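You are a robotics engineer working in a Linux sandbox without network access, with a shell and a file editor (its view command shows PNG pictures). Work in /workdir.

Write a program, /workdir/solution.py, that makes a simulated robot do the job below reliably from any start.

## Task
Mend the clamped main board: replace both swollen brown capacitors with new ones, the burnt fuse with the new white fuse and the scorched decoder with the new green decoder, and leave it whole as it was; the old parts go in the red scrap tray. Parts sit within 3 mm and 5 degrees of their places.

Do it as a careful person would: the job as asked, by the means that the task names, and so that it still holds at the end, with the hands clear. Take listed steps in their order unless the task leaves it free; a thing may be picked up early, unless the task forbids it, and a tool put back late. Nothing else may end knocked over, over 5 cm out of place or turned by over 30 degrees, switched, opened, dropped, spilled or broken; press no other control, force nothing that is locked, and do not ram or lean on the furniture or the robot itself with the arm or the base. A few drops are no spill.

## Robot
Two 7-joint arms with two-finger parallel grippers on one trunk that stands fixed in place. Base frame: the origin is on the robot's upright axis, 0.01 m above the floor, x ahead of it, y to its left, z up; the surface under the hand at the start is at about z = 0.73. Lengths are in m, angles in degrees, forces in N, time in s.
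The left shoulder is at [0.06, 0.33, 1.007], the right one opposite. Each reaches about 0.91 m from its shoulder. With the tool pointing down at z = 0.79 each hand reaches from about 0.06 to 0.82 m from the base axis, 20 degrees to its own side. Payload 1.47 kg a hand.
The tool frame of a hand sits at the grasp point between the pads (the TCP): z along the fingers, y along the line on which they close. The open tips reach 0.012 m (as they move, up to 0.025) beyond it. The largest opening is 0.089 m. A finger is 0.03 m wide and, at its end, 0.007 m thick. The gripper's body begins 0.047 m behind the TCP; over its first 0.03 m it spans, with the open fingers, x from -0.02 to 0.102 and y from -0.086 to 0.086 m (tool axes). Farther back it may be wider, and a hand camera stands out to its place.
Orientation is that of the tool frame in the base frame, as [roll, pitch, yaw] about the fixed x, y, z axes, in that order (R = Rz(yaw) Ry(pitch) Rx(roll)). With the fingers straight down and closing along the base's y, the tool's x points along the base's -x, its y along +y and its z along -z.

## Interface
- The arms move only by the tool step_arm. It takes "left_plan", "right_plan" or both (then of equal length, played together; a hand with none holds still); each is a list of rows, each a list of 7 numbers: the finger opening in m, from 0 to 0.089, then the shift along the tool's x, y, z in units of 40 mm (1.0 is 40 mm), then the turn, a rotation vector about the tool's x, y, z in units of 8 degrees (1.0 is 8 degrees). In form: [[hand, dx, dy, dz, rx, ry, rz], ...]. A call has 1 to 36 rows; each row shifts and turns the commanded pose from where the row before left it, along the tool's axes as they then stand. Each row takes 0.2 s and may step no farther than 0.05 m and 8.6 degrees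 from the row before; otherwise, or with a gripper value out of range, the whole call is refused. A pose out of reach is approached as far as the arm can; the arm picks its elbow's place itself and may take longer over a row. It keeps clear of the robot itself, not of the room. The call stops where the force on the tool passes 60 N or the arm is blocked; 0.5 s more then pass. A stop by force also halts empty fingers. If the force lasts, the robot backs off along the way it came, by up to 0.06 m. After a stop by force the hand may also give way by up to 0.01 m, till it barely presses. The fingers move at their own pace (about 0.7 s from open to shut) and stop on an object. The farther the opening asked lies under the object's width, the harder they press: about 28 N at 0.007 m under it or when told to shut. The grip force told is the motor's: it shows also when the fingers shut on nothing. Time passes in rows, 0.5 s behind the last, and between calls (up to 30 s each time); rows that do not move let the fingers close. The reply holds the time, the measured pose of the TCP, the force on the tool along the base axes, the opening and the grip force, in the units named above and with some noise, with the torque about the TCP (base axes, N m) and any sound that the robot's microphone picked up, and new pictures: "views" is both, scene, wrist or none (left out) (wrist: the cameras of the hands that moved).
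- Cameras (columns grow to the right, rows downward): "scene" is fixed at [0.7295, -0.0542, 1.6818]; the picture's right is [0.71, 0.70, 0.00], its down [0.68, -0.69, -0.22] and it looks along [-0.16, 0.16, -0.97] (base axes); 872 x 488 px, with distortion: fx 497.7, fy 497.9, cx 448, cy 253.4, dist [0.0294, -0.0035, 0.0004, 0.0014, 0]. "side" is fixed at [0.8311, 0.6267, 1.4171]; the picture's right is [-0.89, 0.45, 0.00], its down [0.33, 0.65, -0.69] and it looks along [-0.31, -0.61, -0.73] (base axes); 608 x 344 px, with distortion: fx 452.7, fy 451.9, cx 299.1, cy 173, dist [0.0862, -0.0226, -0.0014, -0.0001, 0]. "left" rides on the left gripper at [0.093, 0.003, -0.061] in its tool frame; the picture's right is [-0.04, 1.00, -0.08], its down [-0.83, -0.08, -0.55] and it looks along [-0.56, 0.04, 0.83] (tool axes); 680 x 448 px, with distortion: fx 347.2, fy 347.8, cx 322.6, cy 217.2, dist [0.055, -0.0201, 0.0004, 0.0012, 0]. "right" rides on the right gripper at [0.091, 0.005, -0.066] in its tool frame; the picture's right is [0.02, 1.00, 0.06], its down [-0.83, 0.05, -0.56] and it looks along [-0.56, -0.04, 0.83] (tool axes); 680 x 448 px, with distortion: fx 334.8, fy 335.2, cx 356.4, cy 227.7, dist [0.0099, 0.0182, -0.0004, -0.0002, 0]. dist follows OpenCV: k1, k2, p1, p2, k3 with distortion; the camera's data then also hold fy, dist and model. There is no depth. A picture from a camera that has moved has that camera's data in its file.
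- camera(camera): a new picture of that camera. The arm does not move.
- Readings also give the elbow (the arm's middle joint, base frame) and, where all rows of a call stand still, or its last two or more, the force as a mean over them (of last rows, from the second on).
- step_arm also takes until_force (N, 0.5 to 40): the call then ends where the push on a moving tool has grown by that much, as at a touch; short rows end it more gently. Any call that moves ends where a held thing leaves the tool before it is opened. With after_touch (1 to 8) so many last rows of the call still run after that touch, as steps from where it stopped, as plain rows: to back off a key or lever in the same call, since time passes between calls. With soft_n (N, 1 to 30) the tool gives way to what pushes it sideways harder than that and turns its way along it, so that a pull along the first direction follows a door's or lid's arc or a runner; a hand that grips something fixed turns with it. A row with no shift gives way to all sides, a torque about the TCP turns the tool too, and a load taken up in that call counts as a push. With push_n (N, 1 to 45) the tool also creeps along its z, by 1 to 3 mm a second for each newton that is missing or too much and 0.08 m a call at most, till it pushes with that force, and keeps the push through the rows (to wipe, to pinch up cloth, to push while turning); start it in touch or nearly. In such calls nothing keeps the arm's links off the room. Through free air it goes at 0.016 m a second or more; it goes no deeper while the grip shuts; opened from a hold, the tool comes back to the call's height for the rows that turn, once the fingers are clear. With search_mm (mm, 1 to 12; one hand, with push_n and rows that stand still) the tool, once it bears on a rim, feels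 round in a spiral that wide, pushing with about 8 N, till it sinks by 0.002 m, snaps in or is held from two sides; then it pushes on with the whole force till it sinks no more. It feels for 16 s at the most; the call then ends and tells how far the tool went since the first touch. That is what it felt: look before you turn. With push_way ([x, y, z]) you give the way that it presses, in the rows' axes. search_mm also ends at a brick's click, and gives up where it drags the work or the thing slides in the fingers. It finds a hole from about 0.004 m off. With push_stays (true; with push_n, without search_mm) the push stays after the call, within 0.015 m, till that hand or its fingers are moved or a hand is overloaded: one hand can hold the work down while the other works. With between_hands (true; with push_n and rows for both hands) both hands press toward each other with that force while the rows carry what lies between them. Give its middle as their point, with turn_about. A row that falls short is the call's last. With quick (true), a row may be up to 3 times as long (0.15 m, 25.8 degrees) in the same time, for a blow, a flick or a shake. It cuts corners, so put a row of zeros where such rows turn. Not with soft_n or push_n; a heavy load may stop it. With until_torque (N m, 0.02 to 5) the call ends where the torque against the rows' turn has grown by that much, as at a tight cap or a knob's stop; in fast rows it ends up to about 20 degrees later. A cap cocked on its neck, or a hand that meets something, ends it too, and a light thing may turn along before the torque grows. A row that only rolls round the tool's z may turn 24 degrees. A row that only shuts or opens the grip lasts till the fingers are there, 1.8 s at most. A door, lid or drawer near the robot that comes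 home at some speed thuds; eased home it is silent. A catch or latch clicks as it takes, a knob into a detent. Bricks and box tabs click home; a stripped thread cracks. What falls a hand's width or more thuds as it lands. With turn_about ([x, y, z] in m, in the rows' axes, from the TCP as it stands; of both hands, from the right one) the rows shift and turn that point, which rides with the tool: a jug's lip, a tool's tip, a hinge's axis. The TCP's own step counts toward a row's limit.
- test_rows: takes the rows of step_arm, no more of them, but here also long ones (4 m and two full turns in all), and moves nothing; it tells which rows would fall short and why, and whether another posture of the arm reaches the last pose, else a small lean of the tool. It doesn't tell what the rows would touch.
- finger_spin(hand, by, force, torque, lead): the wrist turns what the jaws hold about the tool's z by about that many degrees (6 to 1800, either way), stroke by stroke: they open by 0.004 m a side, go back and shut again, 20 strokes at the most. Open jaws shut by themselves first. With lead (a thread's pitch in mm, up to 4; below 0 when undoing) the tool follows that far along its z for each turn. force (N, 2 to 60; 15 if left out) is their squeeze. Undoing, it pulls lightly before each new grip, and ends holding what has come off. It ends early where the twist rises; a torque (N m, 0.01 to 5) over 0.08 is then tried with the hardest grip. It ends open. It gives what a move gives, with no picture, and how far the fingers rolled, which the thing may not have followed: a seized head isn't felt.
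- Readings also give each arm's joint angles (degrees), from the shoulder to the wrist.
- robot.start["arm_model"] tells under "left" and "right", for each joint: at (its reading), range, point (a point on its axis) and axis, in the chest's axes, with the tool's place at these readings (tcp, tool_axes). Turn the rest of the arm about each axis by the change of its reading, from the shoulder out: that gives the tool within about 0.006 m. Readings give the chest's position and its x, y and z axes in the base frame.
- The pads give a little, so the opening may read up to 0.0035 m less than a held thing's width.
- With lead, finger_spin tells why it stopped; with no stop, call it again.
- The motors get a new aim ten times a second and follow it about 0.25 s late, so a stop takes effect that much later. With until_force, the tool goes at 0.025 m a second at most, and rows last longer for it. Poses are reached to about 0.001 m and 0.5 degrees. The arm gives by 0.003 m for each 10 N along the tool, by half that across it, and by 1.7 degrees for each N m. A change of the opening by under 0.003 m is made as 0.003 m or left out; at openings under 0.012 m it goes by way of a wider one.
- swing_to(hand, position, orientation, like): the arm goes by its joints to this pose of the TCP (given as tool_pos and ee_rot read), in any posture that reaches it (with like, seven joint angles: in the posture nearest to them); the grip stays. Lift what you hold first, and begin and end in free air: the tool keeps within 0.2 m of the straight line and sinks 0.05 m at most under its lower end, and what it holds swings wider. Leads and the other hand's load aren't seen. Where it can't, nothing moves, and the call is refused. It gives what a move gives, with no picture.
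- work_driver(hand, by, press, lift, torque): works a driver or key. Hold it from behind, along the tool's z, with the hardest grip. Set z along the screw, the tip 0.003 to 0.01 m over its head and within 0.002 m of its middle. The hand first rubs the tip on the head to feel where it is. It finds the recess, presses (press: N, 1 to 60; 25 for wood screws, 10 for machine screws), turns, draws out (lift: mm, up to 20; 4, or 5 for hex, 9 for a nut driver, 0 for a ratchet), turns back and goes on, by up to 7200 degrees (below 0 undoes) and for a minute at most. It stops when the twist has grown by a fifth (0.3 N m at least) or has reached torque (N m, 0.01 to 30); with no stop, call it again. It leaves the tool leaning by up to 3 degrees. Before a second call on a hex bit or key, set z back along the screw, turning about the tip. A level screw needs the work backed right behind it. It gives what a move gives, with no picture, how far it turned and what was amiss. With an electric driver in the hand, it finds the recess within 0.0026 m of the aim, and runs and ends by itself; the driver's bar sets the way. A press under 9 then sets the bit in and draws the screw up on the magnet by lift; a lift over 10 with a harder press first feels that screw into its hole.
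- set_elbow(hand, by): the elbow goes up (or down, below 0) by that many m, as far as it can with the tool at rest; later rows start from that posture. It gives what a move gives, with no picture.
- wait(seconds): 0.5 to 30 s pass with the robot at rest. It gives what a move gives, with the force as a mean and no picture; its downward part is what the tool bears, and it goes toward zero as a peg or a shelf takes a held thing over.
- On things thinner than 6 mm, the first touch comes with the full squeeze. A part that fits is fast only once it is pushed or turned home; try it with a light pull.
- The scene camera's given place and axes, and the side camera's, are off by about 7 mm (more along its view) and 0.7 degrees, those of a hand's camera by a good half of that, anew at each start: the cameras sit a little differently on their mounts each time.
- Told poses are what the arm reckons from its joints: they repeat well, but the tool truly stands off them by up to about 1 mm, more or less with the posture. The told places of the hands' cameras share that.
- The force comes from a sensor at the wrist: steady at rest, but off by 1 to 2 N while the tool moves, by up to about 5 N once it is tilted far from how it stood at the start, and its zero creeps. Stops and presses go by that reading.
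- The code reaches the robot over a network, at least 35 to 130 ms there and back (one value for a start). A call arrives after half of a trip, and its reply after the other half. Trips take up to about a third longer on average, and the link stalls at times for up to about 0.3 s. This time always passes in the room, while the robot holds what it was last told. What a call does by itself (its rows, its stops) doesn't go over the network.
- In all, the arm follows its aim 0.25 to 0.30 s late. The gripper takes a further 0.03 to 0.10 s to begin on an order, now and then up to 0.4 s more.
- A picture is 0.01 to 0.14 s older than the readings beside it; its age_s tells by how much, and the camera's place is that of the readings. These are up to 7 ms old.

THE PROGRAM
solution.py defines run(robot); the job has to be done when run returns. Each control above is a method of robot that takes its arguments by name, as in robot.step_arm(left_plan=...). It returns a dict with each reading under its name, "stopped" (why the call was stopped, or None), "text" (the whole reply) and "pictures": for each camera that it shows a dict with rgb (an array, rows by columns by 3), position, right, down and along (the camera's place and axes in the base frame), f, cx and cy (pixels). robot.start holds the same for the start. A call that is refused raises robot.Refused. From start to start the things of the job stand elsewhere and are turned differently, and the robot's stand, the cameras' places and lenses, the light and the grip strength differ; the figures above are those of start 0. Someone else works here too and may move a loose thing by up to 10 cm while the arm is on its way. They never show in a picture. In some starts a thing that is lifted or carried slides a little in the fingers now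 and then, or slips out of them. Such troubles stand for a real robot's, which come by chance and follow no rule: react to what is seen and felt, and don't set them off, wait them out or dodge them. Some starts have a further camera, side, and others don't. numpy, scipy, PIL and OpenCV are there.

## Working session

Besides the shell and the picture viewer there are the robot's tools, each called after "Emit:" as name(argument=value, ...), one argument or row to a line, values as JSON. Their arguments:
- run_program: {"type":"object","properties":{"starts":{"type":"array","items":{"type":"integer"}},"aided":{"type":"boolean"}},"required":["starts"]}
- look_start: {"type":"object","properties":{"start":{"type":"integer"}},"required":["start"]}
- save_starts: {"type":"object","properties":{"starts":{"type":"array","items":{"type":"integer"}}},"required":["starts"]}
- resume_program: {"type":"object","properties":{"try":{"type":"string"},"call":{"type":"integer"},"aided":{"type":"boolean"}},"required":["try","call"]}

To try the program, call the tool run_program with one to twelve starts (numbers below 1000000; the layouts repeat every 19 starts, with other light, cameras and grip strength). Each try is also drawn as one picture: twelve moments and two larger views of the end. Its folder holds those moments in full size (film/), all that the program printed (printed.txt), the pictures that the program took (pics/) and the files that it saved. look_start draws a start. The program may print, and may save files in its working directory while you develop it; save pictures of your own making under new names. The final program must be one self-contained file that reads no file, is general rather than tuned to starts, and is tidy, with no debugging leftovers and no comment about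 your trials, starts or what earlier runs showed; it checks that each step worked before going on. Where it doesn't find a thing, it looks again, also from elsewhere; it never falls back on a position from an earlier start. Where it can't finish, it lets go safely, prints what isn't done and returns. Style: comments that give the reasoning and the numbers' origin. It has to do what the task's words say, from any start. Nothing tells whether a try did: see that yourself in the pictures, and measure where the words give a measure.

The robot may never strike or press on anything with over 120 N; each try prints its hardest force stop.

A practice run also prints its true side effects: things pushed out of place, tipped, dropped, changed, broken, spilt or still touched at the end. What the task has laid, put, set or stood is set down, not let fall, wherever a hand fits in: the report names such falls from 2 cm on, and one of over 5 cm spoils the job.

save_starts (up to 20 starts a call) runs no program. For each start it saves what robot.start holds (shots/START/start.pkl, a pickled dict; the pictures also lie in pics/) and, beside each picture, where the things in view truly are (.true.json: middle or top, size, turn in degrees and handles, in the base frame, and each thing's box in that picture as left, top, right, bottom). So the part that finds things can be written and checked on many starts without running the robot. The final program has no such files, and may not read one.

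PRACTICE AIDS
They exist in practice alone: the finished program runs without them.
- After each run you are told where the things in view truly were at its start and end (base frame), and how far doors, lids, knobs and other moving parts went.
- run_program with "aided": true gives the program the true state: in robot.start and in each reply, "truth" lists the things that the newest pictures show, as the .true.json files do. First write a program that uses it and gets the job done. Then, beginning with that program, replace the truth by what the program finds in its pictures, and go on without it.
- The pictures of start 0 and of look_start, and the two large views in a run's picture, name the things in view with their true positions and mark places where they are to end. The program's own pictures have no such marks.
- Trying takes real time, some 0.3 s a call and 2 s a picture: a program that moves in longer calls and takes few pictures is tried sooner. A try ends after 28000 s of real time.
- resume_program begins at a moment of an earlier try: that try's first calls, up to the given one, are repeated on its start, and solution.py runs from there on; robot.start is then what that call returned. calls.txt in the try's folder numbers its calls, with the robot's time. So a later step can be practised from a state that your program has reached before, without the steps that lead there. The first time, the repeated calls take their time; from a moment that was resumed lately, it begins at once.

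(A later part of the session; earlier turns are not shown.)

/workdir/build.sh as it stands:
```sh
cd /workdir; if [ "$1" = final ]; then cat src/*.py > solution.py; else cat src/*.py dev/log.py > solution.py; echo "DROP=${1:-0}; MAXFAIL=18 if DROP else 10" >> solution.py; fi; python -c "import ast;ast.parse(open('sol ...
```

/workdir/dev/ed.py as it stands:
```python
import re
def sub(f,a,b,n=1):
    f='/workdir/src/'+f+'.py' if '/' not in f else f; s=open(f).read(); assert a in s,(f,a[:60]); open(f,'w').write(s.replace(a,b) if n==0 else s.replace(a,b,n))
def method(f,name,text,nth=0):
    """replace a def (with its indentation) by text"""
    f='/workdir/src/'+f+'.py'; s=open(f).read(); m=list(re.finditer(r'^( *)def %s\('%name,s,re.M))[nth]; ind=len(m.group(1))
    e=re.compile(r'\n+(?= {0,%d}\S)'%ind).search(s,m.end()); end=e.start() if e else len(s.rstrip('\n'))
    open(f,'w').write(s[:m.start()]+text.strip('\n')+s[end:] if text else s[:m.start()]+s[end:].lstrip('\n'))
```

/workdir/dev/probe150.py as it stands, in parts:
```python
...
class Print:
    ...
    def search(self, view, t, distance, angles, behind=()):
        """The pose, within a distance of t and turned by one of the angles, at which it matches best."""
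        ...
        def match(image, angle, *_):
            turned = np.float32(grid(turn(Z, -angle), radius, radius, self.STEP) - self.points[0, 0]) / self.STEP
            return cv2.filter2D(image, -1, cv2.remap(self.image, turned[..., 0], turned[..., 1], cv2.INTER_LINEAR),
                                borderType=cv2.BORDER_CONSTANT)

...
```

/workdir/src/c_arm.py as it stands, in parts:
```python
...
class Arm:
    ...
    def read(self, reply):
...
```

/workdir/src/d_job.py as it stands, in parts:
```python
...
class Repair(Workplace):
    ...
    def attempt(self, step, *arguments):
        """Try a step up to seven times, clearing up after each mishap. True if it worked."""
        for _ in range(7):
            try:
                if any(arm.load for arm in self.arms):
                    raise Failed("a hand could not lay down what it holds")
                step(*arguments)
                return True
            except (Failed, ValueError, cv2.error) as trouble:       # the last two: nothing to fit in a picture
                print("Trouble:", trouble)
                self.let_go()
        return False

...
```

View /workdir/pics/m.png

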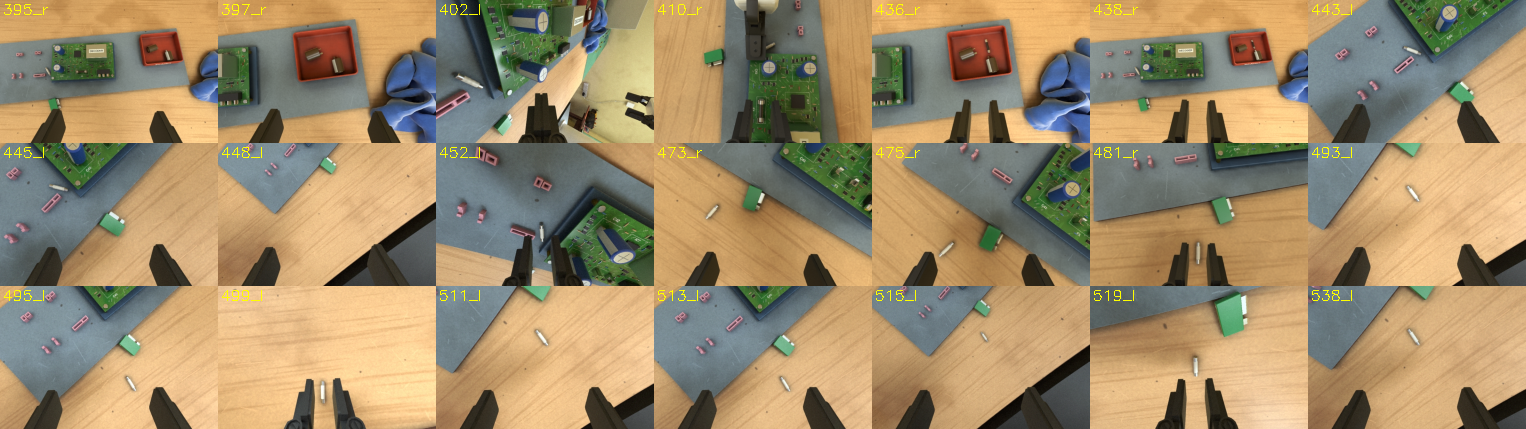

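```bash
cd /workdir && python - <<'E'
import sys; sys.path.insert(0,'dev')
from ed import *
sub('d_job','Try a step up to seven times','Try a step up to ten times')
sub('d_job','        for _ in range(7):\n            try:','        for _ in range(10):\n            try:')
E
sh build.sh
```

```text
(no output)
```

Emit:
run_program(
  starts=[172,170,175],
)

```text
start 172: the program ran to its end; ended at 1347 s after 909 calls; force stops 0; side effects: none; picture: runs/048_start172/film.png
truly, at the start (base frame, m): clamped main board middle [0.599, -0.028, 0.771], turned -93.0 degrees; new blue capacitor middle [0.683, 0.209, 0.763], turned 108.0 degrees; new blue capacitor middle [0.663, 0.168, 0.763], turned 74.0 degrees; new white fuse middle [0.574, 0.101, 0.755], turned -155.0 degrees; new green decoder middle [0.47, 0.074, 0.753], turned -170.0 degrees; tin shield cover middle [0.615, -0.077, 0.795], turned -93.0 degrees; swollen brown capacitor middle [0.574, 0.039, 0.797], turned -93.0 degrees; swollen brown capacitor middle [0.632, 0.036, 0.797], turned -93.0 degrees; burnt fuse middle [0.561, -0.024, 0.787], turned -93.0 degrees; red scrap tray top [0.62, -0.291, 0.756], turned -90.0 degrees; red scrap tray middle [0.62, -0.291, 0.766], turned -90.0 degrees; slate work mat middle [0.593, -0.046, 0.754], turned -90.0 degrees
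truly, at the end (base frame, m): clamped main board middle [0.599, -0.027, 0.771], turned -93.0 degrees; new blue capacitor middle [0.632, 0.037, 0.797], turned -93.0 degrees; new blue capacitor middle [0.574, 0.04, 0.797], turned -92.0 degrees; new white fuse middle [0.561, -0.023, 0.787], turned -93.0 degrees; new green decoder middle [0.615, -0.076, 0.793], turned -93.0 degrees; tin shield cover middle [0.615, -0.076, 0.795], turned -93.0 degrees; swollen brown capacitor middle [0.651, -0.332, 0.767], turned -139.0 degrees; swollen brown capacitor middle [0.61, -0.271, 0.767], turned -146.0 degrees; burnt fuse middle [0.61, -0.314, 0.759], turned -93.0 degrees; scorched decoder middle [0.657, -0.295, 0.76], turned -90.0 degrees; red scrap tray top [0.62, -0.291, 0.756], turned -90.0 degrees; blue cloth middle [0.573, -0.557, 0.765], its own corners [[0.703, -0.605, 0.745], [0.657, -0.53, 0.745], [0.509, -0.495, 0.745], [0.442, -0.639, 0.766]], 28% lying open; red scrap tray middle [0.62, -0.291, 0.766], turned -90.0 degrees
Trouble: the new fuse did not snap home
Trouble: the left hand missed the new decoder
Trouble: the new decoder has slipped away
The board is mended.

start 170: the program ran to its end; ended at 1084 s after 721 calls; force stops 1, the hardest at 60 N; side effects: none; picture: runs/048_start170/film.png
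truly, at the start (base frame, m): clamped main board middle [0.644, 0.017, 0.763], turned -86.0 degrees; new blue capacitor middle [0.634, 0.282, 0.755], turned 76.0 degrees; new blue capacitor middle [0.739, 0.134, 0.755], turned -42.0 degrees; new white fuse middle [0.594, 0.268, 0.748], turned -119.0 degrees; new green decoder middle [0.5, 0.223, 0.741], turned 100.0 degrees; tin shield cover middle [0.665, -0.027, 0.786], turned -86.0 degrees; swollen brown capacitor middle [0.613, 0.078, 0.787], turned -86.0 degrees; swollen brown capacitor middle [0.668, 0.082, 0.787], turned -86.0 degrees; burnt fuse middle [0.608, 0.016, 0.778], turned -86.0 degrees; red scrap tray top [0.705, -0.212, 0.749], turned -83.0 degrees; slate work mat middle [0.654, 0.017, 0.746], turned -83.0 degrees; red scrap tray middle [0.705, -0.212, 0.759], turned -83.0 degrees
truly, at the end (base frame, m): clamped main board middle [0.644, 0.017, 0.763], turned -86.0 degrees; new blue capacitor middle [0.613, 0.078, 0.787], turned -86.0 degrees; new blue capacitor middle [0.668, 0.082, 0.788], turned -86.0 degrees; new white fuse middle [0.607, 0.017, 0.778], turned -86.0 degrees; new green decoder middle [0.664, -0.027, 0.784], turned -86.0 degrees; tin shield cover middle [0.664, -0.027, 0.786], turned -86.0 degrees; swollen brown capacitor middle [0.673, -0.254, 0.759], turned 40.0 degrees; swollen brown capacitor middle [0.733, -0.221, 0.759], turned -128.0 degrees; burnt fuse middle [0.694, -0.192, 0.752], turned -166.0 degrees; scorched decoder middle [0.67, -0.193, 0.754], turned -72.0 degrees; red scrap tray top [0.705, -0.212, 0.749], turned -83.0 degrees; blue cloth middle [0.69, -0.493, 0.758], its own corners [[0.825, -0.526, 0.738], [0.771, -0.457, 0.738], [0.619, -0.438, 0.738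], [0.57, -0.588, 0.759]], 28% lying open; red scrap tray middle [0.705, -0.212, 0.759], turned -83.0 degrees
The board is mended.

start 175: the program ran to its end; ended at 962 s after 631 calls; force stops 0; side effects: none; picture: runs/048_start175/film.png
truly, at the start (base frame, m): clamped main board middle [0.617, -0.026, 0.768], turned -92.0 degrees; new blue capacitor middle [0.74, -0.036, 0.753], turned 89.0 degrees; new blue capacitor middle [0.736, 0.214, 0.753], turned -12.0 degrees; new white fuse middle [0.547, 0.236, 0.753], turned -108.0 degrees; new green decoder middle [0.516, -0.032, 0.754], turned 20.0 degrees; tin shield cover middle [0.633, -0.074, 0.792], turned -92.0 degrees; swollen brown capacitor middle [0.593, 0.039, 0.793], turned -92.0 degrees; swollen brown capacitor middle [0.649, 0.036, 0.793], turned -92.0 degrees; burnt fuse middle [0.58, -0.023, 0.784], turned -92.0 degrees; red scrap tray top [0.645, -0.255, 0.754], turned -89.0 degrees; red scrap tray middle [0.645, -0.255, 0.763], turned -89.0 degrees; slate work mat middle [0.616, -0.017, 0.751], turned -89.0 degrees
truly, at the end (base frame, m): clamped main board middle [0.617, -0.026, 0.768], turned -92.0 degrees; new blue capacitor middle [0.648, 0.037, 0.793], turned -92.0 degrees; new blue capacitor middle [0.592, 0.039, 0.793], turned -92.0 degrees; new white fuse middle [0.58, -0.023, 0.784], turned -92.0 degrees; new green decoder middle [0.632, -0.074, 0.79], turned -92.0 degrees; tin shield cover middle [0.632, -0.074, 0.792], turned -93.0 degrees; swollen brown capacitor middle [0.651, -0.233, 0.764], turned -74.0 degrees; swollen brown capacitor middle [0.635, -0.29, 0.764], turned 79.0 degrees; burnt fuse middle [0.662, -0.279, 0.757], turned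 -133.0 degrees; scorched decoder middle [0.616, -0.249, 0.757], turned 27.0 degrees; red scrap tray top [0.644, -0.253, 0.754], turned -89.0 degrees; blue cloth middle [0.602, -0.528, 0.763], its own corners [[0.733, -0.574, 0.743], [0.687, -0.5, 0.743], [0.537, -0.467, 0.743], [0.473, -0.611, 0.764]], 28% lying open; red scrap tray middle [0.644, -0.253, 0.763], turned -89.0 degrees
The board is mended.
```

```bash
cd /workdir/dev && cat > h19.py <<'E'
import glob,re,numpy as np
rows=[]
for f in sorted(glob.glob('/workdir/runs/0[2-9]*/log.txt')):
    run=f.split('/')[-2]
    if int(run[:3])<26: continue
    L=open(f).read().split('\n'); bz=k=None
    for i,l in enumerate(L):
        m=re.match(r'# survey T\(\[(.*?)\].*?\) ([\d.]+)',l)
        if m: bz=float(m.group(1).split()[2]); k=float(m.group(2))
        m=re.match(r'# >> pick_up \(new fuse T\(\[(.*?)\].*?\) (\w+) Grip\(T\(\[(.*?)\] \[(.*?)\]',l)
        if m:
            p,g=[np.array(m.group(j).split(),float) for j in(1,3)]
            for l2 in L[i+1:i+22]:
                if 'until_=3' in l2:
                    z=float(re.search(r'\[(.*?)\] F',l2).group(1).split()[2]); rows.append((z-g[2],run,m.group(2),p,(p[2]-bz)/k,'TOUCH' in l2,m.group(4))); break
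s=np.array([r[0] for r in rows]); print(len(s),np.percentile(s,[0,5,25,50,75,95,100]).round(1))
for nm,sel in(('table',lambda r:r[4]<-21),('mat',lambda r:-21<r[4]<-14)):
    x=[r[0] for r in rows if sel(r)]; print(nm,len(x),np.percentile(x,[0,5,25,50,75,95,100]).round(1))
for r in rows:
    if r[0]>1.2 or '172' in r[1]: print('%.1f'%r[0],*r[1:4],'%.1f'%r[4],*r[5:])
E
python h19.py; grep -n "calibrate T\|# survey" ../runs/048_start172/log.txt; grep -n "FAILED" ../runs/048_start172/log.txt; sed -n 476,492p ../runs/047_start172/calls.txt | tr '\n' ';'
```

```text
96 [-2.5 -1.3 -0.3  0.1  0.6  7.  12.9]
table 24 [-0.9 -0.7 -0.1  0.4  0.8  1.6 10.2]
mat 70 [-2.5 -1.4 -0.4 -0.1  0.5  6.3 12.9]
1.5 027_start105 left [778.7 304.4 749.8] -16.9 True 180.0 -40.0 -79.0
8.3 027_start105 left [474.6 -60.3 755.3] -12.6 True 180.0 -10.0 -85.0
9.7 027_start105 left [472.8 -60.5 753.4] -14.1 True 180.0 -1.0 -86.0
10.2 027_start105 left [472.5 -60.6 741.8] -23.1 True -180.0 -0.0 -93.0
6.0 027_start106 left [531.8  18.8 747. ] -20.2 True 180.0 -37.0 -40.0
1.7 027_start108 right [562.3 215.9 748.7] -16.9 True 180.0 -40.0 15.0
8.9 027_start108 left [434.2 -21.3 748.5] -17.1 True -156.0 27.0 -57.0
6.6 027_start109 left [739.1  78.3 750.2] -15.2 True 180.0 -28.0 14.0
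12.9 027_start109 left [747.1  89.6 745.1] -19.2 True 177.0 -25.0 24.0
1.3 028_start105 left [778.9 304.3 750.1] -17.0 True 180.0 -40.0 -78.0
1.3 028_start105 left [777.4 304.7 750.1] -17.0 True 180.0 -40.0 -79.0
1.2 028_start105 left [480.6 -49.7 742.2] -23.1 True 180.0 -40.0 -113.0
1.4 039_start145 left [733.9 237.9 741. ] -23.1 True 180.0 -40.0 14.0
1.6 045_start145 left [733.9 238.4 740.9] -23.0 True 180.0 -40.0 14.0
1.3 046_start164 left [733.3 237.3 741. ] -23.1 True 180.0 -40.0 13.0
-1.8 048_start172 left [575.6 102.5 755.2] -16.9 False 180.0 -10.0 25.0
0.1 048_start172 right [402.9  14.1 747.1] -23.1 True 180.0 -40.0 -15.0
-0.7 048_start172 left [ 419.4 -170.1  747.1] -23.1 True 180.0 -40.0 -73.0
27:# calibrate T([600.3 -27.2 777.8] [0.0 0.0 -92.0]) 1.3132
51:# calibrate T([599.3 -28.4 777.2] [0.0 0.0 -93.0]) 1.3182
59:# survey T([599.3 -28.4 777.5] [0.0 0.0 -93.0]) 1.3157 T([593.0 -46.2 752.2] [-0.0 0.0 -90.0]) T([621.1 -290.3 752.2] [0.0 -0.0 90.0])
786:# FAILED in fit_new the new fuse did not snap home
1120:# FAILED in pick_up the left hand missed the new decoder
1222:# FAILED in hand_over the new decoder has slipped away
476 700.8 s step_arm;477 702.4 s step_arm;478 703.2 s step_arm;479 705.3 s step_arm;480 707.0 s step_arm;481 707.9 s step_arm;482 708.9 s step_arm;483 709.9 s step_arm;484 711.1 s step_arm;485 712.5 s step_arm;486 714.1 s step_arm;487 715.6 s swing_to;488 715.6 s camera;489 718.4 s swing_to;490 718.4 s camera;491 719.4 s step_arm;492 721.8 s swing_to;
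```

```bash
cd /workdir && ls && cat build.sh && wc -l src/*.py && grep -n "short" src/d_job.py
```

```text
build.sh
dev
dr
dump.py
ev
ev2
lg
ls2
pics
runs
sec
shots
solution.py
src
start0
cd /workdir; if [ "$1" = final ]; then cat src/*.py > solution.py; else cat src/*.py dev/log.py > solution.py; echo "DROP=${1:-0}; MAXFAIL=18 if DROP else 10" >> solution.py; fi; python -c "import ast;ast.parse(open('solution.py').read())"; python -m pyflakes solution.py 2>/dev/null | head
   195 src/a_geometry.py
   322 src/b1_vision.py
   310 src/b2_parts.py
   226 src/b3_bench.py
   282 src/c_arm.py
   984 src/d_job.py
  2319 total
78:        """Go to a pose in free air: up, across by the joints, and down, by the shortest way that has
642:            short = (arm.at[:3, 3] - grip.t[:3, 3]) @ up
645:            if short > 2.5 * MM:
```

```bash
cd /workdir && cat src/d_job.py
```

```text
# ---------------------------------------------------------------- moving about and looking

HOVER = 0.045       # clears the tallest parts on the board, which stand 37 mm high
ROOM = 0.02         # what a travelling arm keeps free round itself
DETOURS = ((0, 0), (0.03, 0.02), (0, 0.07), (0.06, 0.04), (0.02, 0.14), (0.1, 0.08), (0.16, 0.14))     # up, aside
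PLAY = 0.014        # open fingers leave 7 mm on each side of a part


class OutOfSight(Failed):
    """No hand gets its camera over a place."""


class Workplace:
    """The two arms over the bench: getting about, and finding where things are."""

    def __init__(self, robot):
        self.robot, self.bench, self.heard = robot, Bench(), set()
        self.arms = [Arm(robot, name, self.heard) for name in ("left", "right")]
        self.stock = None       # a picture from before the present step, and the board's pose in it
        self.blocked = []       # poses that a hand could not get to, because its fingers met something

    def other(self, arm):
        return self.arms[arm is self.arms[0]]

    def nearest(self, point):
        return min(self.arms, key=lambda arm: np.linalg.norm(point - arm.shoulder))

    def was_blocked(self, t):
        return any(np.less(apart(t, blocked), (3 * MM, 8)).all() for blocked in self.blocked)

    def load_boxes(self, arm):
        return [arm.load.box(arm.at @ arm.held, self.bench.k)] if arm.load else []

    def skin(self, arm):
        """Points on a hand and on what it holds, in the tool's frame."""
        load = [arm.load.box(arm.held, self.bench.k).surface(0.008)] if arm.load else []
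        return np.vstack([hand_skin(round(arm.width, 3)), *load])

    def park(self, arm):
        """Out of the cameras' way and the other arm's: in front of its shoulder, a hand's length up."""
        place = pose(pointing_down(0), (0.35, arm.side * 0.38, 0.97))
        if apart(arm.aim, place)[0] > 0.01:
            self.travel(arm, place, alone=False)

    def room(self, arm, postures):
        """How far an arm in these postures stays from the things on the bench, and from the other arm."""
        other, skin = self.other(arm), self.skin(arm)
        tools, bones = zip(*map(arm.bones, postures))
        skin, bones = np.vstack([apply(t, skin) for t in tools]), np.vstack(bones)
        low = skin[skin[:, 2] < self.bench.level(0) + 0.06]
        near = skin[np.linalg.norm(skin - apply(other.at, -0.1 * Z), axis=1) < 0.25]
        hand, links = hand_boxes(other.at, other.width) + self.load_boxes(other), other.bones(other.joints)[1]
        return np.array([min(box.distance(low).min(initial=1) for box in self.bench.obstacles()),
                         min(*(box.distance(near).min(initial=1) for box in hand),
                             *(box.distance(bones).min() - arm.RADIUS for box in hand),
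                             cdist(skin, links).min() - arm.RADIUS, cdist(bones, links).min() - 2 * arm.RADIUS)])

    def lack(self, arm, postures, wanted=ROOM):
        """By how much an arm in these postures has less room than is wanted."""
        return np.maximum(wanted - self.room(arm, postures), 0).sum()

    def exits(self, arm, t, joints):
        """The ways from a pose into free air, as (length, lack of room, poses, last posture). Each
        rises, fully or just off the work, and then goes on upward and to the arm's own side."""
        lift = max(0, self.bench.level(0) + HOVER + ROOM - apply(t, self.skin(arm))[:, 2].min())
        home = unit((arm.shoulder + 0.3 * X - t[:3, 3]) * [1, 1, 0])
        wanted = np.minimum(self.room(arm, [joints]) - 2 * MM, ROOM)
        for first, (higher, aside) in itertools.product(sorted({lift, min(lift, 0.012)}, reverse=True), DETOURS):
            poses = [shift(first * Z) @ t, shift((lift + higher) * Z + aside * home) @ t]
            corner, last = (arm.solve(target, joints) for target in poses)
            if corner is not None and last is not None and min(corner[3], last[3]) > 35:      # elbow not straight
                postures = [(joints + corner) / 2, *np.linspace(corner, last, 4)]
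                yield higher + aside, self.lack(arm, postures, wanted), poses, last

    def travel(self, arm, target, alone=True):
        """Go to a pose in free air: up, across by the joints, and down, by the shortest way that has
        room; a millimetre of room is worth 5 cm of way. Unless both hands work together, the other parks."""
        if alone:
            self.park(self.other(arm))
        here, there, joints = arm.solve(arm.aim, arm.joints), arm.solve(target, arm.joints), arm.posture(target)
        if joints is None:
            raise Failed("a place is out of the %s arm's reach" % arm.name)
        if here is None:
            here = arm.joints
        near = np.less(apart(arm.aim, target), (0.15, 25)).all()
        if near and arm.at_ease(there) and not self.lack(arm, np.linspace(here, there, 6), 4 * MM):
            arm.move(target)
            return
        ups = [*self.exits(arm, arm.aim, here), (0.5, 0, [arm.aim], here)]       # a stretched arm cannot rise
        downs = [*self.exits(arm, target, joints), (0.5, 0, [target], joints)]
        ways = sorted(((a[0] + b[0] + 50 * (a[1] + b[1]), a, b) for a in ups for b in downs), key=lambda way: way[0])
        best = (50 * 1.5 * ROOM, None, None)
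        for cost, up, down in ways[:60]:
            if cost < best[0]:
                cost += 50 * self.lack(arm, np.linspace(up[3], down[3], 12)[1:-1])
                best = min(best, (cost, up, down), key=lambda way: way[0])
        _, up, down = best
        if up is None:
            raise NoWay("no way was found for the %s arm" % arm.name)
        if apart(arm.aim, up[2][-1])[0] > 4 * MM:
            arm.move(*up[2])
        arm.swing(down[2][-1], down[3])
        if apart(arm.aim, target)[0] > 0.1 * MM:
            arm.move(down[2][0], target)

    def look(self, arm=None):
        """A picture from a hand's camera, or from the scene camera. The former also tells where the
        hand has come to rest since its last readings."""
        name = arm.name if arm else "scene"
        picture = self.robot.camera(camera=name)["pictures"][name]
        if arm:
            arm.at = View(picture).t @ inverse(arm.eye)
        hands = [box for a in self.arms for box in hand_boxes(a.at, a.width)[:-2 if a is arm else None]]
        return View(picture, hands, arm.eye_correction if arm else np.zeros(6))

    def look_at(self, arm, point, distance, yaw=0, tilt=34):
        """A picture with the point a little above its middle, clear of the fingers. At a tilt of 34
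        degrees the camera looks straight down. What is too far or near for that is viewed at a slant,
        and what lies right under the shoulder with the hand turned round."""
        boxes = self.bench.obstacles()
        for yaws in (yaw * np.array([1, 0.7, 0.4, 0]), (70, -70, 140, -140)):
            for slant, turned, farther in itertools.product((0, -10, 10, -20, 20, -30, 30), yaws, (1, 1.2)):
                attitude = pointing_down(heading(point - arm.shoulder) + turned, tilt + slant)
                target = placed(attitude, apply(arm.eye, np.array([0, -0.15, 1]) * distance * farther), point)
                if hand_clear(target, arm.width, boxes, 0.045 if arm.load else 0.02) and arm.reaches(target):
                    self.travel(arm, target)
                    return self.look(arm)
        raise OutOfSight("a place could not be viewed")

    def watch(self, arm, point):
        """Post the other hand so that its camera sees a point below this hand from the side, where
        this hand's own camera cannot tell near from high. If it cannot get there, one camera has to do."""
        watcher, options = self.other(arm), []
        boxes = self.bench.obstacles() + hand_boxes(arm.at, arm.width)
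        busy = boxes + [box for z in (-0.02, 0.03) for box in hand_boxes(shift(z * Z) @ arm.at, arm.width + PLAY)]
        sides = unit([0.75 * Z + side * arm.at[:3, 1] for side in (-1, 1)])       # just under the hand's links
        attitudes = itertools.product(range(-90, 91, 30), (-15, 10, 35, 60), (0, 25, -25, 45, -45))
        for (yaw, tilt, roll), aside, distance in itertools.product(attitudes, (0, 0.45, -0.45), (0.17, 0.2, 0.24)):
            attitude = pointing_down(heading(point - watcher.shoulder) + yaw, tilt, roll)
            t = placed(attitude, apply(watcher.eye, unit([aside, -0.25, 1]) * distance), point)
            eye = apply(t, watcher.eye[:3, 3])
            askew = np.arccos((sides @ unit(eye - point)).max())
            options.append((2 * askew + watcher.strain(t) + 8 * distance + abs(roll) / 200, t, eye))
        posts = (t for _, t, eye in sorted(options, key=lambda option: option[0])
                 if not any(box.widened(4 * MM).between(eye, point) for box in boxes if box.distance(point) > 6 * MM)
                 and hand_clear(t, watcher.width, busy, ROOM) and watcher.reaches(t)
                 and self.room(watcher, [watcher.posture(t)])[1] > 2 * ROOM)
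        for t in itertools.islice(posts, 0, 15, 3):
            with suppress(Failed):
                self.travel(watcher, t, alone=False)
                return

    def spot_board(self, view, middle, half):
        """Take the board's rough place from the biggest green rectangle in a view, if there is one.
        The grey cover and the brown capacitors tell its ends apart."""
        bench = self.bench
        points = grid(shift([*middle[:2], bench.level(0)]), half, half, 0.004)
        rgb, seen = view.ground(points)
        score, t = best_rectangles(ramp(green(rgb), 0.3, 0.6) * seen, points, np.ptp(bench.PLATE, axis=0)[:2] * bench.k,
                                   angles=range(0, 180, 3))[0]
        if score < 0.4:
            return False
        tops = [grid(shift(seat.place + seat.old.size[2] / 2 * Z), *seat.old.size[:2] / 2, 0.003).reshape(-1, 3)
                for seat in (*bench.capacitors, bench.cover)]
        tops, both_ways = np.vstack(tops) * bench.k, (t, t @ turn(Z, 180))
        if bench.board_print is None:
            bench.board = min(both_ways, key=lambda t: green(view.colours(view.project(apply(t, tops)))).mean())
        else:
            bench.board = min(both_ways, key=lambda t: apart(t, bench.board)[1])
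        return True

    def find_board(self, arm):
        """Find the board roughly and give a picture of it from above."""
        ahead = np.array([0.6, 0, self.bench.level(0)])      # the middle of what both arms reach
        for first_look in (self.look, lambda: self.look_at(arm, ahead, 0.38)):
            if self.spot_board(first_look(), ahead, 0.4):
                view = self.look_at(arm, self.bench.board[:3, 3], 0.27)
                if self.spot_board(view, self.bench.board[:3, 3], 0.2):
                    return view
        raise Failed("the main board was not found")

    def calibrate(self, arm):
        """Find how the camera truly sits on a hand, together with the board's pose and scale: the
        hand's own fingers and the board's outline must fit in pictures from all sides."""
        bench, shots = self.bench, []
        for distance, yaw, tilt, opening in ((0.21, -80, 34, 0.02), (0.2, -30, 5, 0.05), (0.21, 0, 55, OPEN),
                                             (0.2, 30, 10, 0.02), (0.21, 80, 34, OPEN)):
            arm.set_grip(opening)
            shots.append((self.look_at(arm, bench.board[:3, 3], distance, yaw, tilt), arm.at, arm.width))
        correction = np.zeros(6)

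        def corrected(view, place):
            return lambda x: view.t @ inverse(view.t @ nudge(correction + x[:6])) @ place(x)

        def board(x):
            return bench.board @ nudge([*x[6:9], 0, 0, x[9]])

        fingers = [Finger(view, width, side, corrected(view, lambda x, at=at: at))
                   for view, at, width in shots for side in (-1, 1)]
        plates = [Outline(view, bench.PLATE, green, corrected(view, lambda x: scaled(board(x), bench.k + x[10])))
                  for view, _, _ in shots]
        correction = fit(fingers, (4, 4, 6, 0.3, 0.3, 0.3), (24, 12, 6, 3, 2))[0]
        x, support = fit(plates, (*[0.001] * 6, 10, 10, 10, 3, 0.04), (40, 30, 20, 12, 6, 3, 2))
        if support < 0.4:
            raise Failed("the %s camera's pictures of the board do not agree" % arm.name)
        bench.board, bench.k = board(x), bench.k + x[10]
        x = fit(fingers + plates, (4, 4, 6, 0.5, 0.5, 0.5, 3, 3, 3, 1, 0.02), (6, 3, 2, 2))[0]
        arm.eye_correction, bench.board, bench.k = correction + x[:6], board(x), bench.k + x[10]
        for view, _, _ in shots:
            view.t = view.t @ nudge(arm.eye_correction)
        return [(view, scaled(bench.board, bench.k)) for view, _, _ in shots]

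    def overview(self, arm, x=0.07, y=0.18):
        """A wide picture of the bench, so far beyond the board and to this arm's side of it."""
        middle = self.bench.board[:3, 3] + [x, y * arm.side, 0]
        return self.look_at(arm, middle, 0.36, -heading(middle - arm.shoulder), 40)

    def find_tray(self, views):
        """Take the tray's pose and size from the red box in these views."""
        bench = self.bench
        points = grid(shift([*bench.board[:2, 3], bench.level(bench.MAT_TOP)]), 0.3, 0.5, 0.004)
        rgb, seen = map(np.array, zip(*(view.ground(points) for view in views)))
        size = bench.TRAY * bench.k if bench.tray is None else bench.tray_size
        score, t = best_rectangles((red(rgb) * seen).sum(0) / np.maximum(seen.sum(0), 1), points, 2 * size[:2],
                                   angles=range(0, 180, 5))[0]
        solid = Box(pose(), size * [-1, -1, 0], size).corners()
        view = min(views, key=lambda view: apart(view.t, t)[0])      # it tapers, so only from above is it a box
        x, support = fit([Outline(view, solid, red, lambda x: t @ nudge(x) @ np.diag([1 + x[6], 1 + x[7], 1, 1]), 0.3)],
                         (8, 8, 0.5, 0.1, 0.1, 5, 0.05, 0.05), (15, 8, 4, 3))
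        if score < 0.3 or support < 0.35:
            raise Failed("the scrap tray was not found")
        bench.tray, bench.tray_size = t @ nudge(x), size * [1 + x[6], 1 + x[7], 1]

    def look_at_tray(self):
        """Bring the tray's pose up to date. Gives a level map of its floor, and where that is free."""
        bench = self.bench
        for distance in (0.26, 0.36):
            view = self.look_at(self.nearest(bench.tray[:3, 3]), bench.tray[:3, 3], distance)
            with suppress(Failed):
                self.find_tray([view])
                points = grid(bench.tray @ shift(3 * MM * Z), *bench.tray_size[:2] - 6 * MM, 0.003)
                rgb, seen = view.ground(points)
                return points, ndimage.binary_closing(np.pad(resembles(rgb, rgb[seen]) & seen, 2, "edge"))[2:-2, 2:-2]
        raise Failed("the scrap tray was not found again")

    def look_at_table(self, arm, sideways=0.05):
        """Gives a level map of the table in front of the mat, where both arms reach easily, and where it is free."""
< truncated lines 250-692 >
...m, grip in options:
                fitter = self.other(arm) if kind.prongs else arm
                grip.cost += fitters[fitter][0].cost + fitter.strain(bench.seated(seat) @ fitters[fitter][0].t)
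            return self.choose_grip((arm, grip) for arm, grip in options if arm.strain(grip.t) < most_strain)

        arm = self.fetch(kind, self.find(kind), ready)
        return self.hand_over(arm, seat) if kind.prongs else arm

    def measure_held(self, arm, views, slack, keyed=True, also=()):
        """Find how a part sits in a hand; the pads leave it free mainly in their plane. Edges are
        sought near by only, for the socket below has stronger ones; while the fit is poor, other
        guesses are tried. The first view is the hand's own, and the other arm's may disagree by the
        slack in mm. Gives the part's pose as each view has it, or None."""
        kind, k, fits = arm.load, self.bench.k, []
        slides = [moved(arm.held, (x, 0, z, 0, pivot, 0)) for x, z, pivot in SLIDES]
        guesses = (arm.held, *(inverse(arm.at) @ t for t in also), *slides)
        for held, first_reaches in itertools.product(guesses, ((5, 4), (12, 8, 5))):
            places = [lambda x, other=other: shift(x[6:] * MM * other) @ arm.at @ moved(held, x) for other in (0, 1)]
            outlines = []
            for view, place in zip(views, places):
                outlines += kind.outlines(view, place, k) + keyed * kind.marks(view, place, arm.at @ held, k)
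            x, support = fit(outlines, (2, 0.3, 2, 2, 4, 1.5, slack, slack, slack), (*first_reaches, 3, 2, 2))
            distance, angle = apart(arm.held, moved(held, x))       # the farther it must have slid, the less likely
            doubt = min(0.015 * distance / MM + 0.008 * angle, 0.15)
            doubt += sum(kind.doubt(view, place(x), k) for view, place in zip(views, places))
            fits.append((support - doubt, [place(x) for place in places]))
            if fits[-1][0] > 0.87:
                break
        support, poses = max(fits, key=lambda found: found[0])
        if support < 0.4:
            return None
        arm.held = inverse(arm.at) @ poses[0]
        return poses

    def measure_offered(self, giver, views):
        """Find how the part sits in the hand that offers it, and which way round. The taker's view,
        if there is one yet, shows its top, which leaves only quarter turns to choose from; without it,
        the ends are too hard to tell apart and stay as they were. Gives the pose as the taker sees it."""
        kind, k, top_seen = giver.load, self.bench.k, len(views) > 1
        poses = self.measure_held(giver, views, 1, top_seen)
        if poses is None:
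            raise Failed("the %s does not sit in the fingers as it should" % kind.name)
        rolled = kind.roll(views[1], poses[1], k) if top_seen else pose()
        sightings = [(view, t @ rolled) for view, t in zip(views, poses)]
        turned = rolled @ (key_turn(kind, sightings, k, 90) if top_seen else key_turn(kind, sightings, k, ends=(0,)))
        giver.held = giver.held @ turned
        return poses[-1] @ turned

    def meeting_pose(self, giver):
        """Where a hand offers a part: low over the bare table, leaning so that the hands form a V."""
        return pose(pointing_down(90 * giver.side, -45), (0.43, 0, self.bench.level(0) + 0.09))

    def hand_over(self, giver, seat):
        """The other hand takes the part by its top, in a grip that suits the seat."""
        taker, kind = self.other(giver), giver.load
        self.travel(giver, self.meeting_pose(giver))
        part = self.measure_offered(giver, [self.look(giver)])
        boxes = [box.widened(MM) for box in hand_boxes(giver.at, giver.width)]

        def deepest(grip):
            """The grip, drawn back as far as the giver's fingers make necessary, or None."""
            drawn_back = (grip.on(part @ shift(back * MM * Z)) for back in range(6))
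            return next((grip for grip in drawn_back if grip.clear(boxes, PLAY)), None)

        def before(grip):
            return part @ shift(0.05 * Z) @ grip.t

        def best_grip():
            for grip in self.seat_grips(taker, seat):
                if (deepest(grip) and taker.reaches(before(grip))
                        and taker.at_ease(taker.solve(deepest(grip).t, taker.posture(before(grip))))):
                    return grip
            raise Failed("the %s cannot be handed over as it is held" % kind.name)

        grip = best_grip()
        taker.set_grip(grip.width + PLAY)
        self.travel(taker, before(grip), alone=False)
        part = self.measure_offered(giver, [self.look(giver), self.look(taker)])
        grip = best_grip()
        if apart(taker.aim, before(grip))[1] > 20:      # the part is rolled otherwise than it first seemed
            self.travel(taker, before(grip), alone=False)
        grip = deepest(grip)
        taker.move(shift(0.02 * part[:3, 2]) @ grip.t)
        try:
            if taker.approach(shift(2 * MM * part[:3, 2]) @ grip.t):
                raise Failed("the fingers bumped into the %s" % kind.name)
            taker.settle(taker.aim)         # pads that close off its middle would cant it
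            taker.move(grip.t)
            taker.close_on(kind, part, grip.width)
            giver.set_grip(OPEN)
        finally:
            taker.move(taker.aim @ shift(-0.05 * Z))
        return taker

    def sight(self, arm, seat):
        """Measure the held part against the board in both hands' cameras. Each picture shows both,
        so the errors of the arms and cameras drop out, and a slide in the fingers is noticed. The
        seat may also have set the part upright."""
        views = [self.look(arm), self.look(self.other(arm))]
        for count in (2, 1):
            if self.register(seat, *views[:count]):
                t, seated = arm.at @ arm.held, self.bench.seated(seat)
                upright = [frame(Z, t[:3, 1], seated[:3, 3] + height * MM * Z) for height in (3, 7)]
                poses = self.measure_held(arm, views[:count], 0.1, also=upright * int(t[2, 3] < seated[2, 3] + 9 * MM))
                if poses:
                    arm.held = arm.held @ arm.load.roll(views[0], poses[0], self.bench.k)
                return

    def set_in(self, arm, seat):
        """Bring the held part down into its seat and press, until it snaps home or starts to slide in
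        the fingers. The mouths guide it from 1.2 mm off. If it has not entered, or a side load has made
        the seat push it out again, it is lifted, measured anew and tried again."""
        bench, kind = self.bench, seat.new
        places = [shift(seat.place * bench.k) @ turn(Z, yaw) for yaw in ((0, 180) if kind is FUSE else (0,))]
        foot, entry = kind.solid[:, 2].min() * bench.k * Z, kind.entry * bench.k * MM

        def hand(place):
            return bench.board @ place @ inverse(arm.held)

        def offset():
            """The part's height over its home, its foot's distance to the side, and its lean."""
            off = inverse(bench.board @ place) @ arm.at @ arm.held
            return off[2, 3], np.linalg.norm(apply(off, foot)[:2]), apart(off, pose())[1]

        place = min(places, key=lambda place: arm.strain(hand(place)) - 9 * arm.reaches(hand(place)))
        self.park(self.other(arm))
        self.hover(arm, seat, place @ inverse(arm.held))
        arm.settle(shift(0.015 * Z) @ hand(place))
        self.other(arm).set_grip(OPEN)
        self.watch(arm, apply(arm.at @ arm.held, foot))
        for _ in range(2 if kind is FUSE else 4):       # each vain push moves a fuse in the fingers' corner
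            self.sight(arm, seat)
            arm.settle(shift(0.01 * Z) @ hand(place))
            self.heard.clear()
            if arm.touch(-0.013 * Z):
                arm.push_in(hand(place)[:3, 3], MM, entry, arm.at @ arm.held @ shift(foot) if kind.prongs else None)
                arm.relax()
                if "snap" in self.heard:
                    return
                self.sight(arm, seat)
                height, aside, lean = offset()
                if height < entry and aside < 1.3 * MM and lean < 8:
                    if kind.prongs and lean > 2:     # it snaps home only upright, so it is turned about its foot
                        upright = placed(hand(place), apply(arm.held, foot), apply(arm.at @ arm.held, foot))
                        arm.move(upright, loaded=True)
                        arm.relax()
                    if offset()[0] < height + 1.2 * MM:
                        return
            arm.move_by(0.013 * Z, step=0.004)
        raise Failed("the %s did not go in" % kind.name)

    def press_home(self, arm, seat):
        """Press on the top of a part that stands in its seat, with the shut fingers: flat, or if the
        hand leans, with their lower corner."""
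        bench, kind = self.bench, seat.new
        tilt = 10 * round(np.degrees(np.arcsin(arm.aim[2, 0])) / 10)
        top = placed(pointing_down(heading(arm.aim[:3, 0]), tilt), lowest_point(0, tilt),
                     apply(bench.seated(seat), kind.size[2] * bench.k / 2 * Z))
        arm.set_grip(0)
        arm.settle(shift(0.011 * Z) @ top)
        if not arm.touch(-0.015 * Z):
            seat.holds = None
            raise Slipped(kind, top)
        arm.push_in(top[:3, 3], 4 * MM)
        for force in (32, 39, 47):      # a push fit takes up to about 42 N
            if "snap" not in self.heard and arm.at[2, 3] > top[2, 3] - 4 * MM:
                arm.press(force)
        arm.relax()
        arm.move(shift(0.03 * Z) @ top, step=0.012)

    def take_off(self, seat):
        """Take a part that is still needed out of its seat, and lay it on the table."""
        arm, plan = self.puller(seat)
        table = self.look_at_table(arm, 0.17)
        self.pull_out(arm, seat, *plan)
        self.set_aside(arm, table)

    def fit_new(self, seat):
        """Put the new part into a seat. One that stands in it but would not snap home is taken out again.
        A fuse may lie anywhere along its clips, so it is then laid out to be gripped by its very middle."""
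        if self.found_in(seat, seat.new) and seat.new is FUSE:
            self.take_off(seat)
        if seat.holds:
            arm, plan = self.puller(seat)
            self.pull_out(arm, seat, *plan)
        else:
            arm = self.fetch_new(seat)
        self.heard.clear()
        seat.unsure = True
        try:
            self.set_in(arm, seat)
        except Failed as trouble:
            in_mouth = isinstance(trouble, Slipped) and apart(trouble.t, self.bench.seated(seat))[0] < 0.012
            if not in_mouth and "snap" not in self.heard:
                raise
        seat.holds = seat.new
        arm.set_grip(arm.width + PLAY)
        arm.move_by(0.03 * Z, step=0.012)
        if "snap" not in self.heard:
            self.press_home(arm, seat)
        if "snap" not in self.heard:
            raise Failed("the %s did not snap home" % seat.new.name)

    def remove(self, seat):
        """Take the old part out of a seat, or up from where it has fallen, and lay it in the tray.
        Room for a part is always sought before it is taken, so that it can be carried low and straight."""
        bench, kind = self.bench, seat.old
        arm = self.nearest(bench.tray[:3, 3])
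        try:
            t = None if self.found_in(seat, kind) else self.find(kind)
        except Failed:
            t, seat.holds = None, kind      # it is nowhere else, so the fingers try its seat
        floor = self.look_at_tray()
        if seat.holds:
            arm, plan = self.puller(seat, None if seat.tight else bench.tray[:3, 3])
            self.pull_out(arm, seat, *plan)
        elif bench.in_tray(t[:3, 3]):
            return
        else:
            self.fetch(kind, t, lambda t, *_: self.choose_grip((arm, grip) for grip in kind.any_grips(t, bench.k)))
        t = self.put_down(arm, *floor)
        self.look_at_tray()
        if not bench.in_tray(t[:3, 3]):
            raise Failed("the %s has missed the tray" % kind.name)
        self.take_note(kind, t[:3, 3], 0.012)

    def uncover(self, seat):
        """Take the cover off and stand it on the table. One that has fallen is picked up and stood there, too."""
        if self.found_in(seat, COVER):
            self.take_off(seat)
        else:
            table = self.look_at_table(self.arms[1], 0)
            self.set_aside(self.fetch_new(seat), table)

    def let_go(self):
        """Take the hands out of the work, lay down what they hold, and park them."""
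        bench = self.bench
        for arm in sorted(self.arms, key=lambda arm: not arm.load):
            with suppress(Failed):
                if arm.at[2, 3] < bench.level(0) + 0.06:
                    arm.move_by(0.02 * Z, step=0.005, loaded=True)
                    arm.aim = arm.at
        for arm in sorted(self.arms, key=lambda arm: bool(arm.load)) * 2:
            with suppress(Failed):
                if arm.load:
                    self.set_aside(arm, self.look_at_table(arm))
                self.park(arm)

    def attempt(self, step, *arguments):
        """Try a step up to ten times, clearing up after each mishap. True if it worked."""
        for _ in range(10):
            try:
                if any(arm.load for arm in self.arms):
                    raise Failed("a hand could not lay down what it holds")
                step(*arguments)
                return True
            except (Failed, ValueError, cv2.error) as trouble:       # the last two: nothing to fit in a picture
                print("Trouble:", trouble)
                self.let_go()
        return False

    def mend(self):
        """Do the steps in the task's order, each only if those it rests on are done. Gives what is not done."""
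        if not self.attempt(self.survey):
            return ["everything: the bench could not be made out"]
        bench, undone = self.bench, []

        def do(step, seat, what, possible=True):
            seat.unsure = False
            if not (possible and self.attempt(self.take_stock) and self.attempt(step, seat)):
                undone.append(what)

        def replace(seats, possible=True):
            for seat in seats:
                do(self.remove, seat, "scrapping the " + seat.old.name, possible)
            for seat in seats:
                do(self.fit_new, seat, "fitting the " + seat.new.name, not seat.holds)

        replace(bench.capacitors)
        replace([bench.fuse])
        do(self.uncover, bench.cover, "setting the shield cover aside")
        uncovered = not bench.cover.holds
        replace([bench.decoder], uncovered)
        if uncovered:
            do(self.fit_new, bench.cover, "putting the shield cover back")
        return undone


def run(robot):
    repair = Repair(robot)
    undone = repair.mend()
    repair.let_go()
    print("Not done: " + "; ".join(undone) if undone else "The board is mended.")
```

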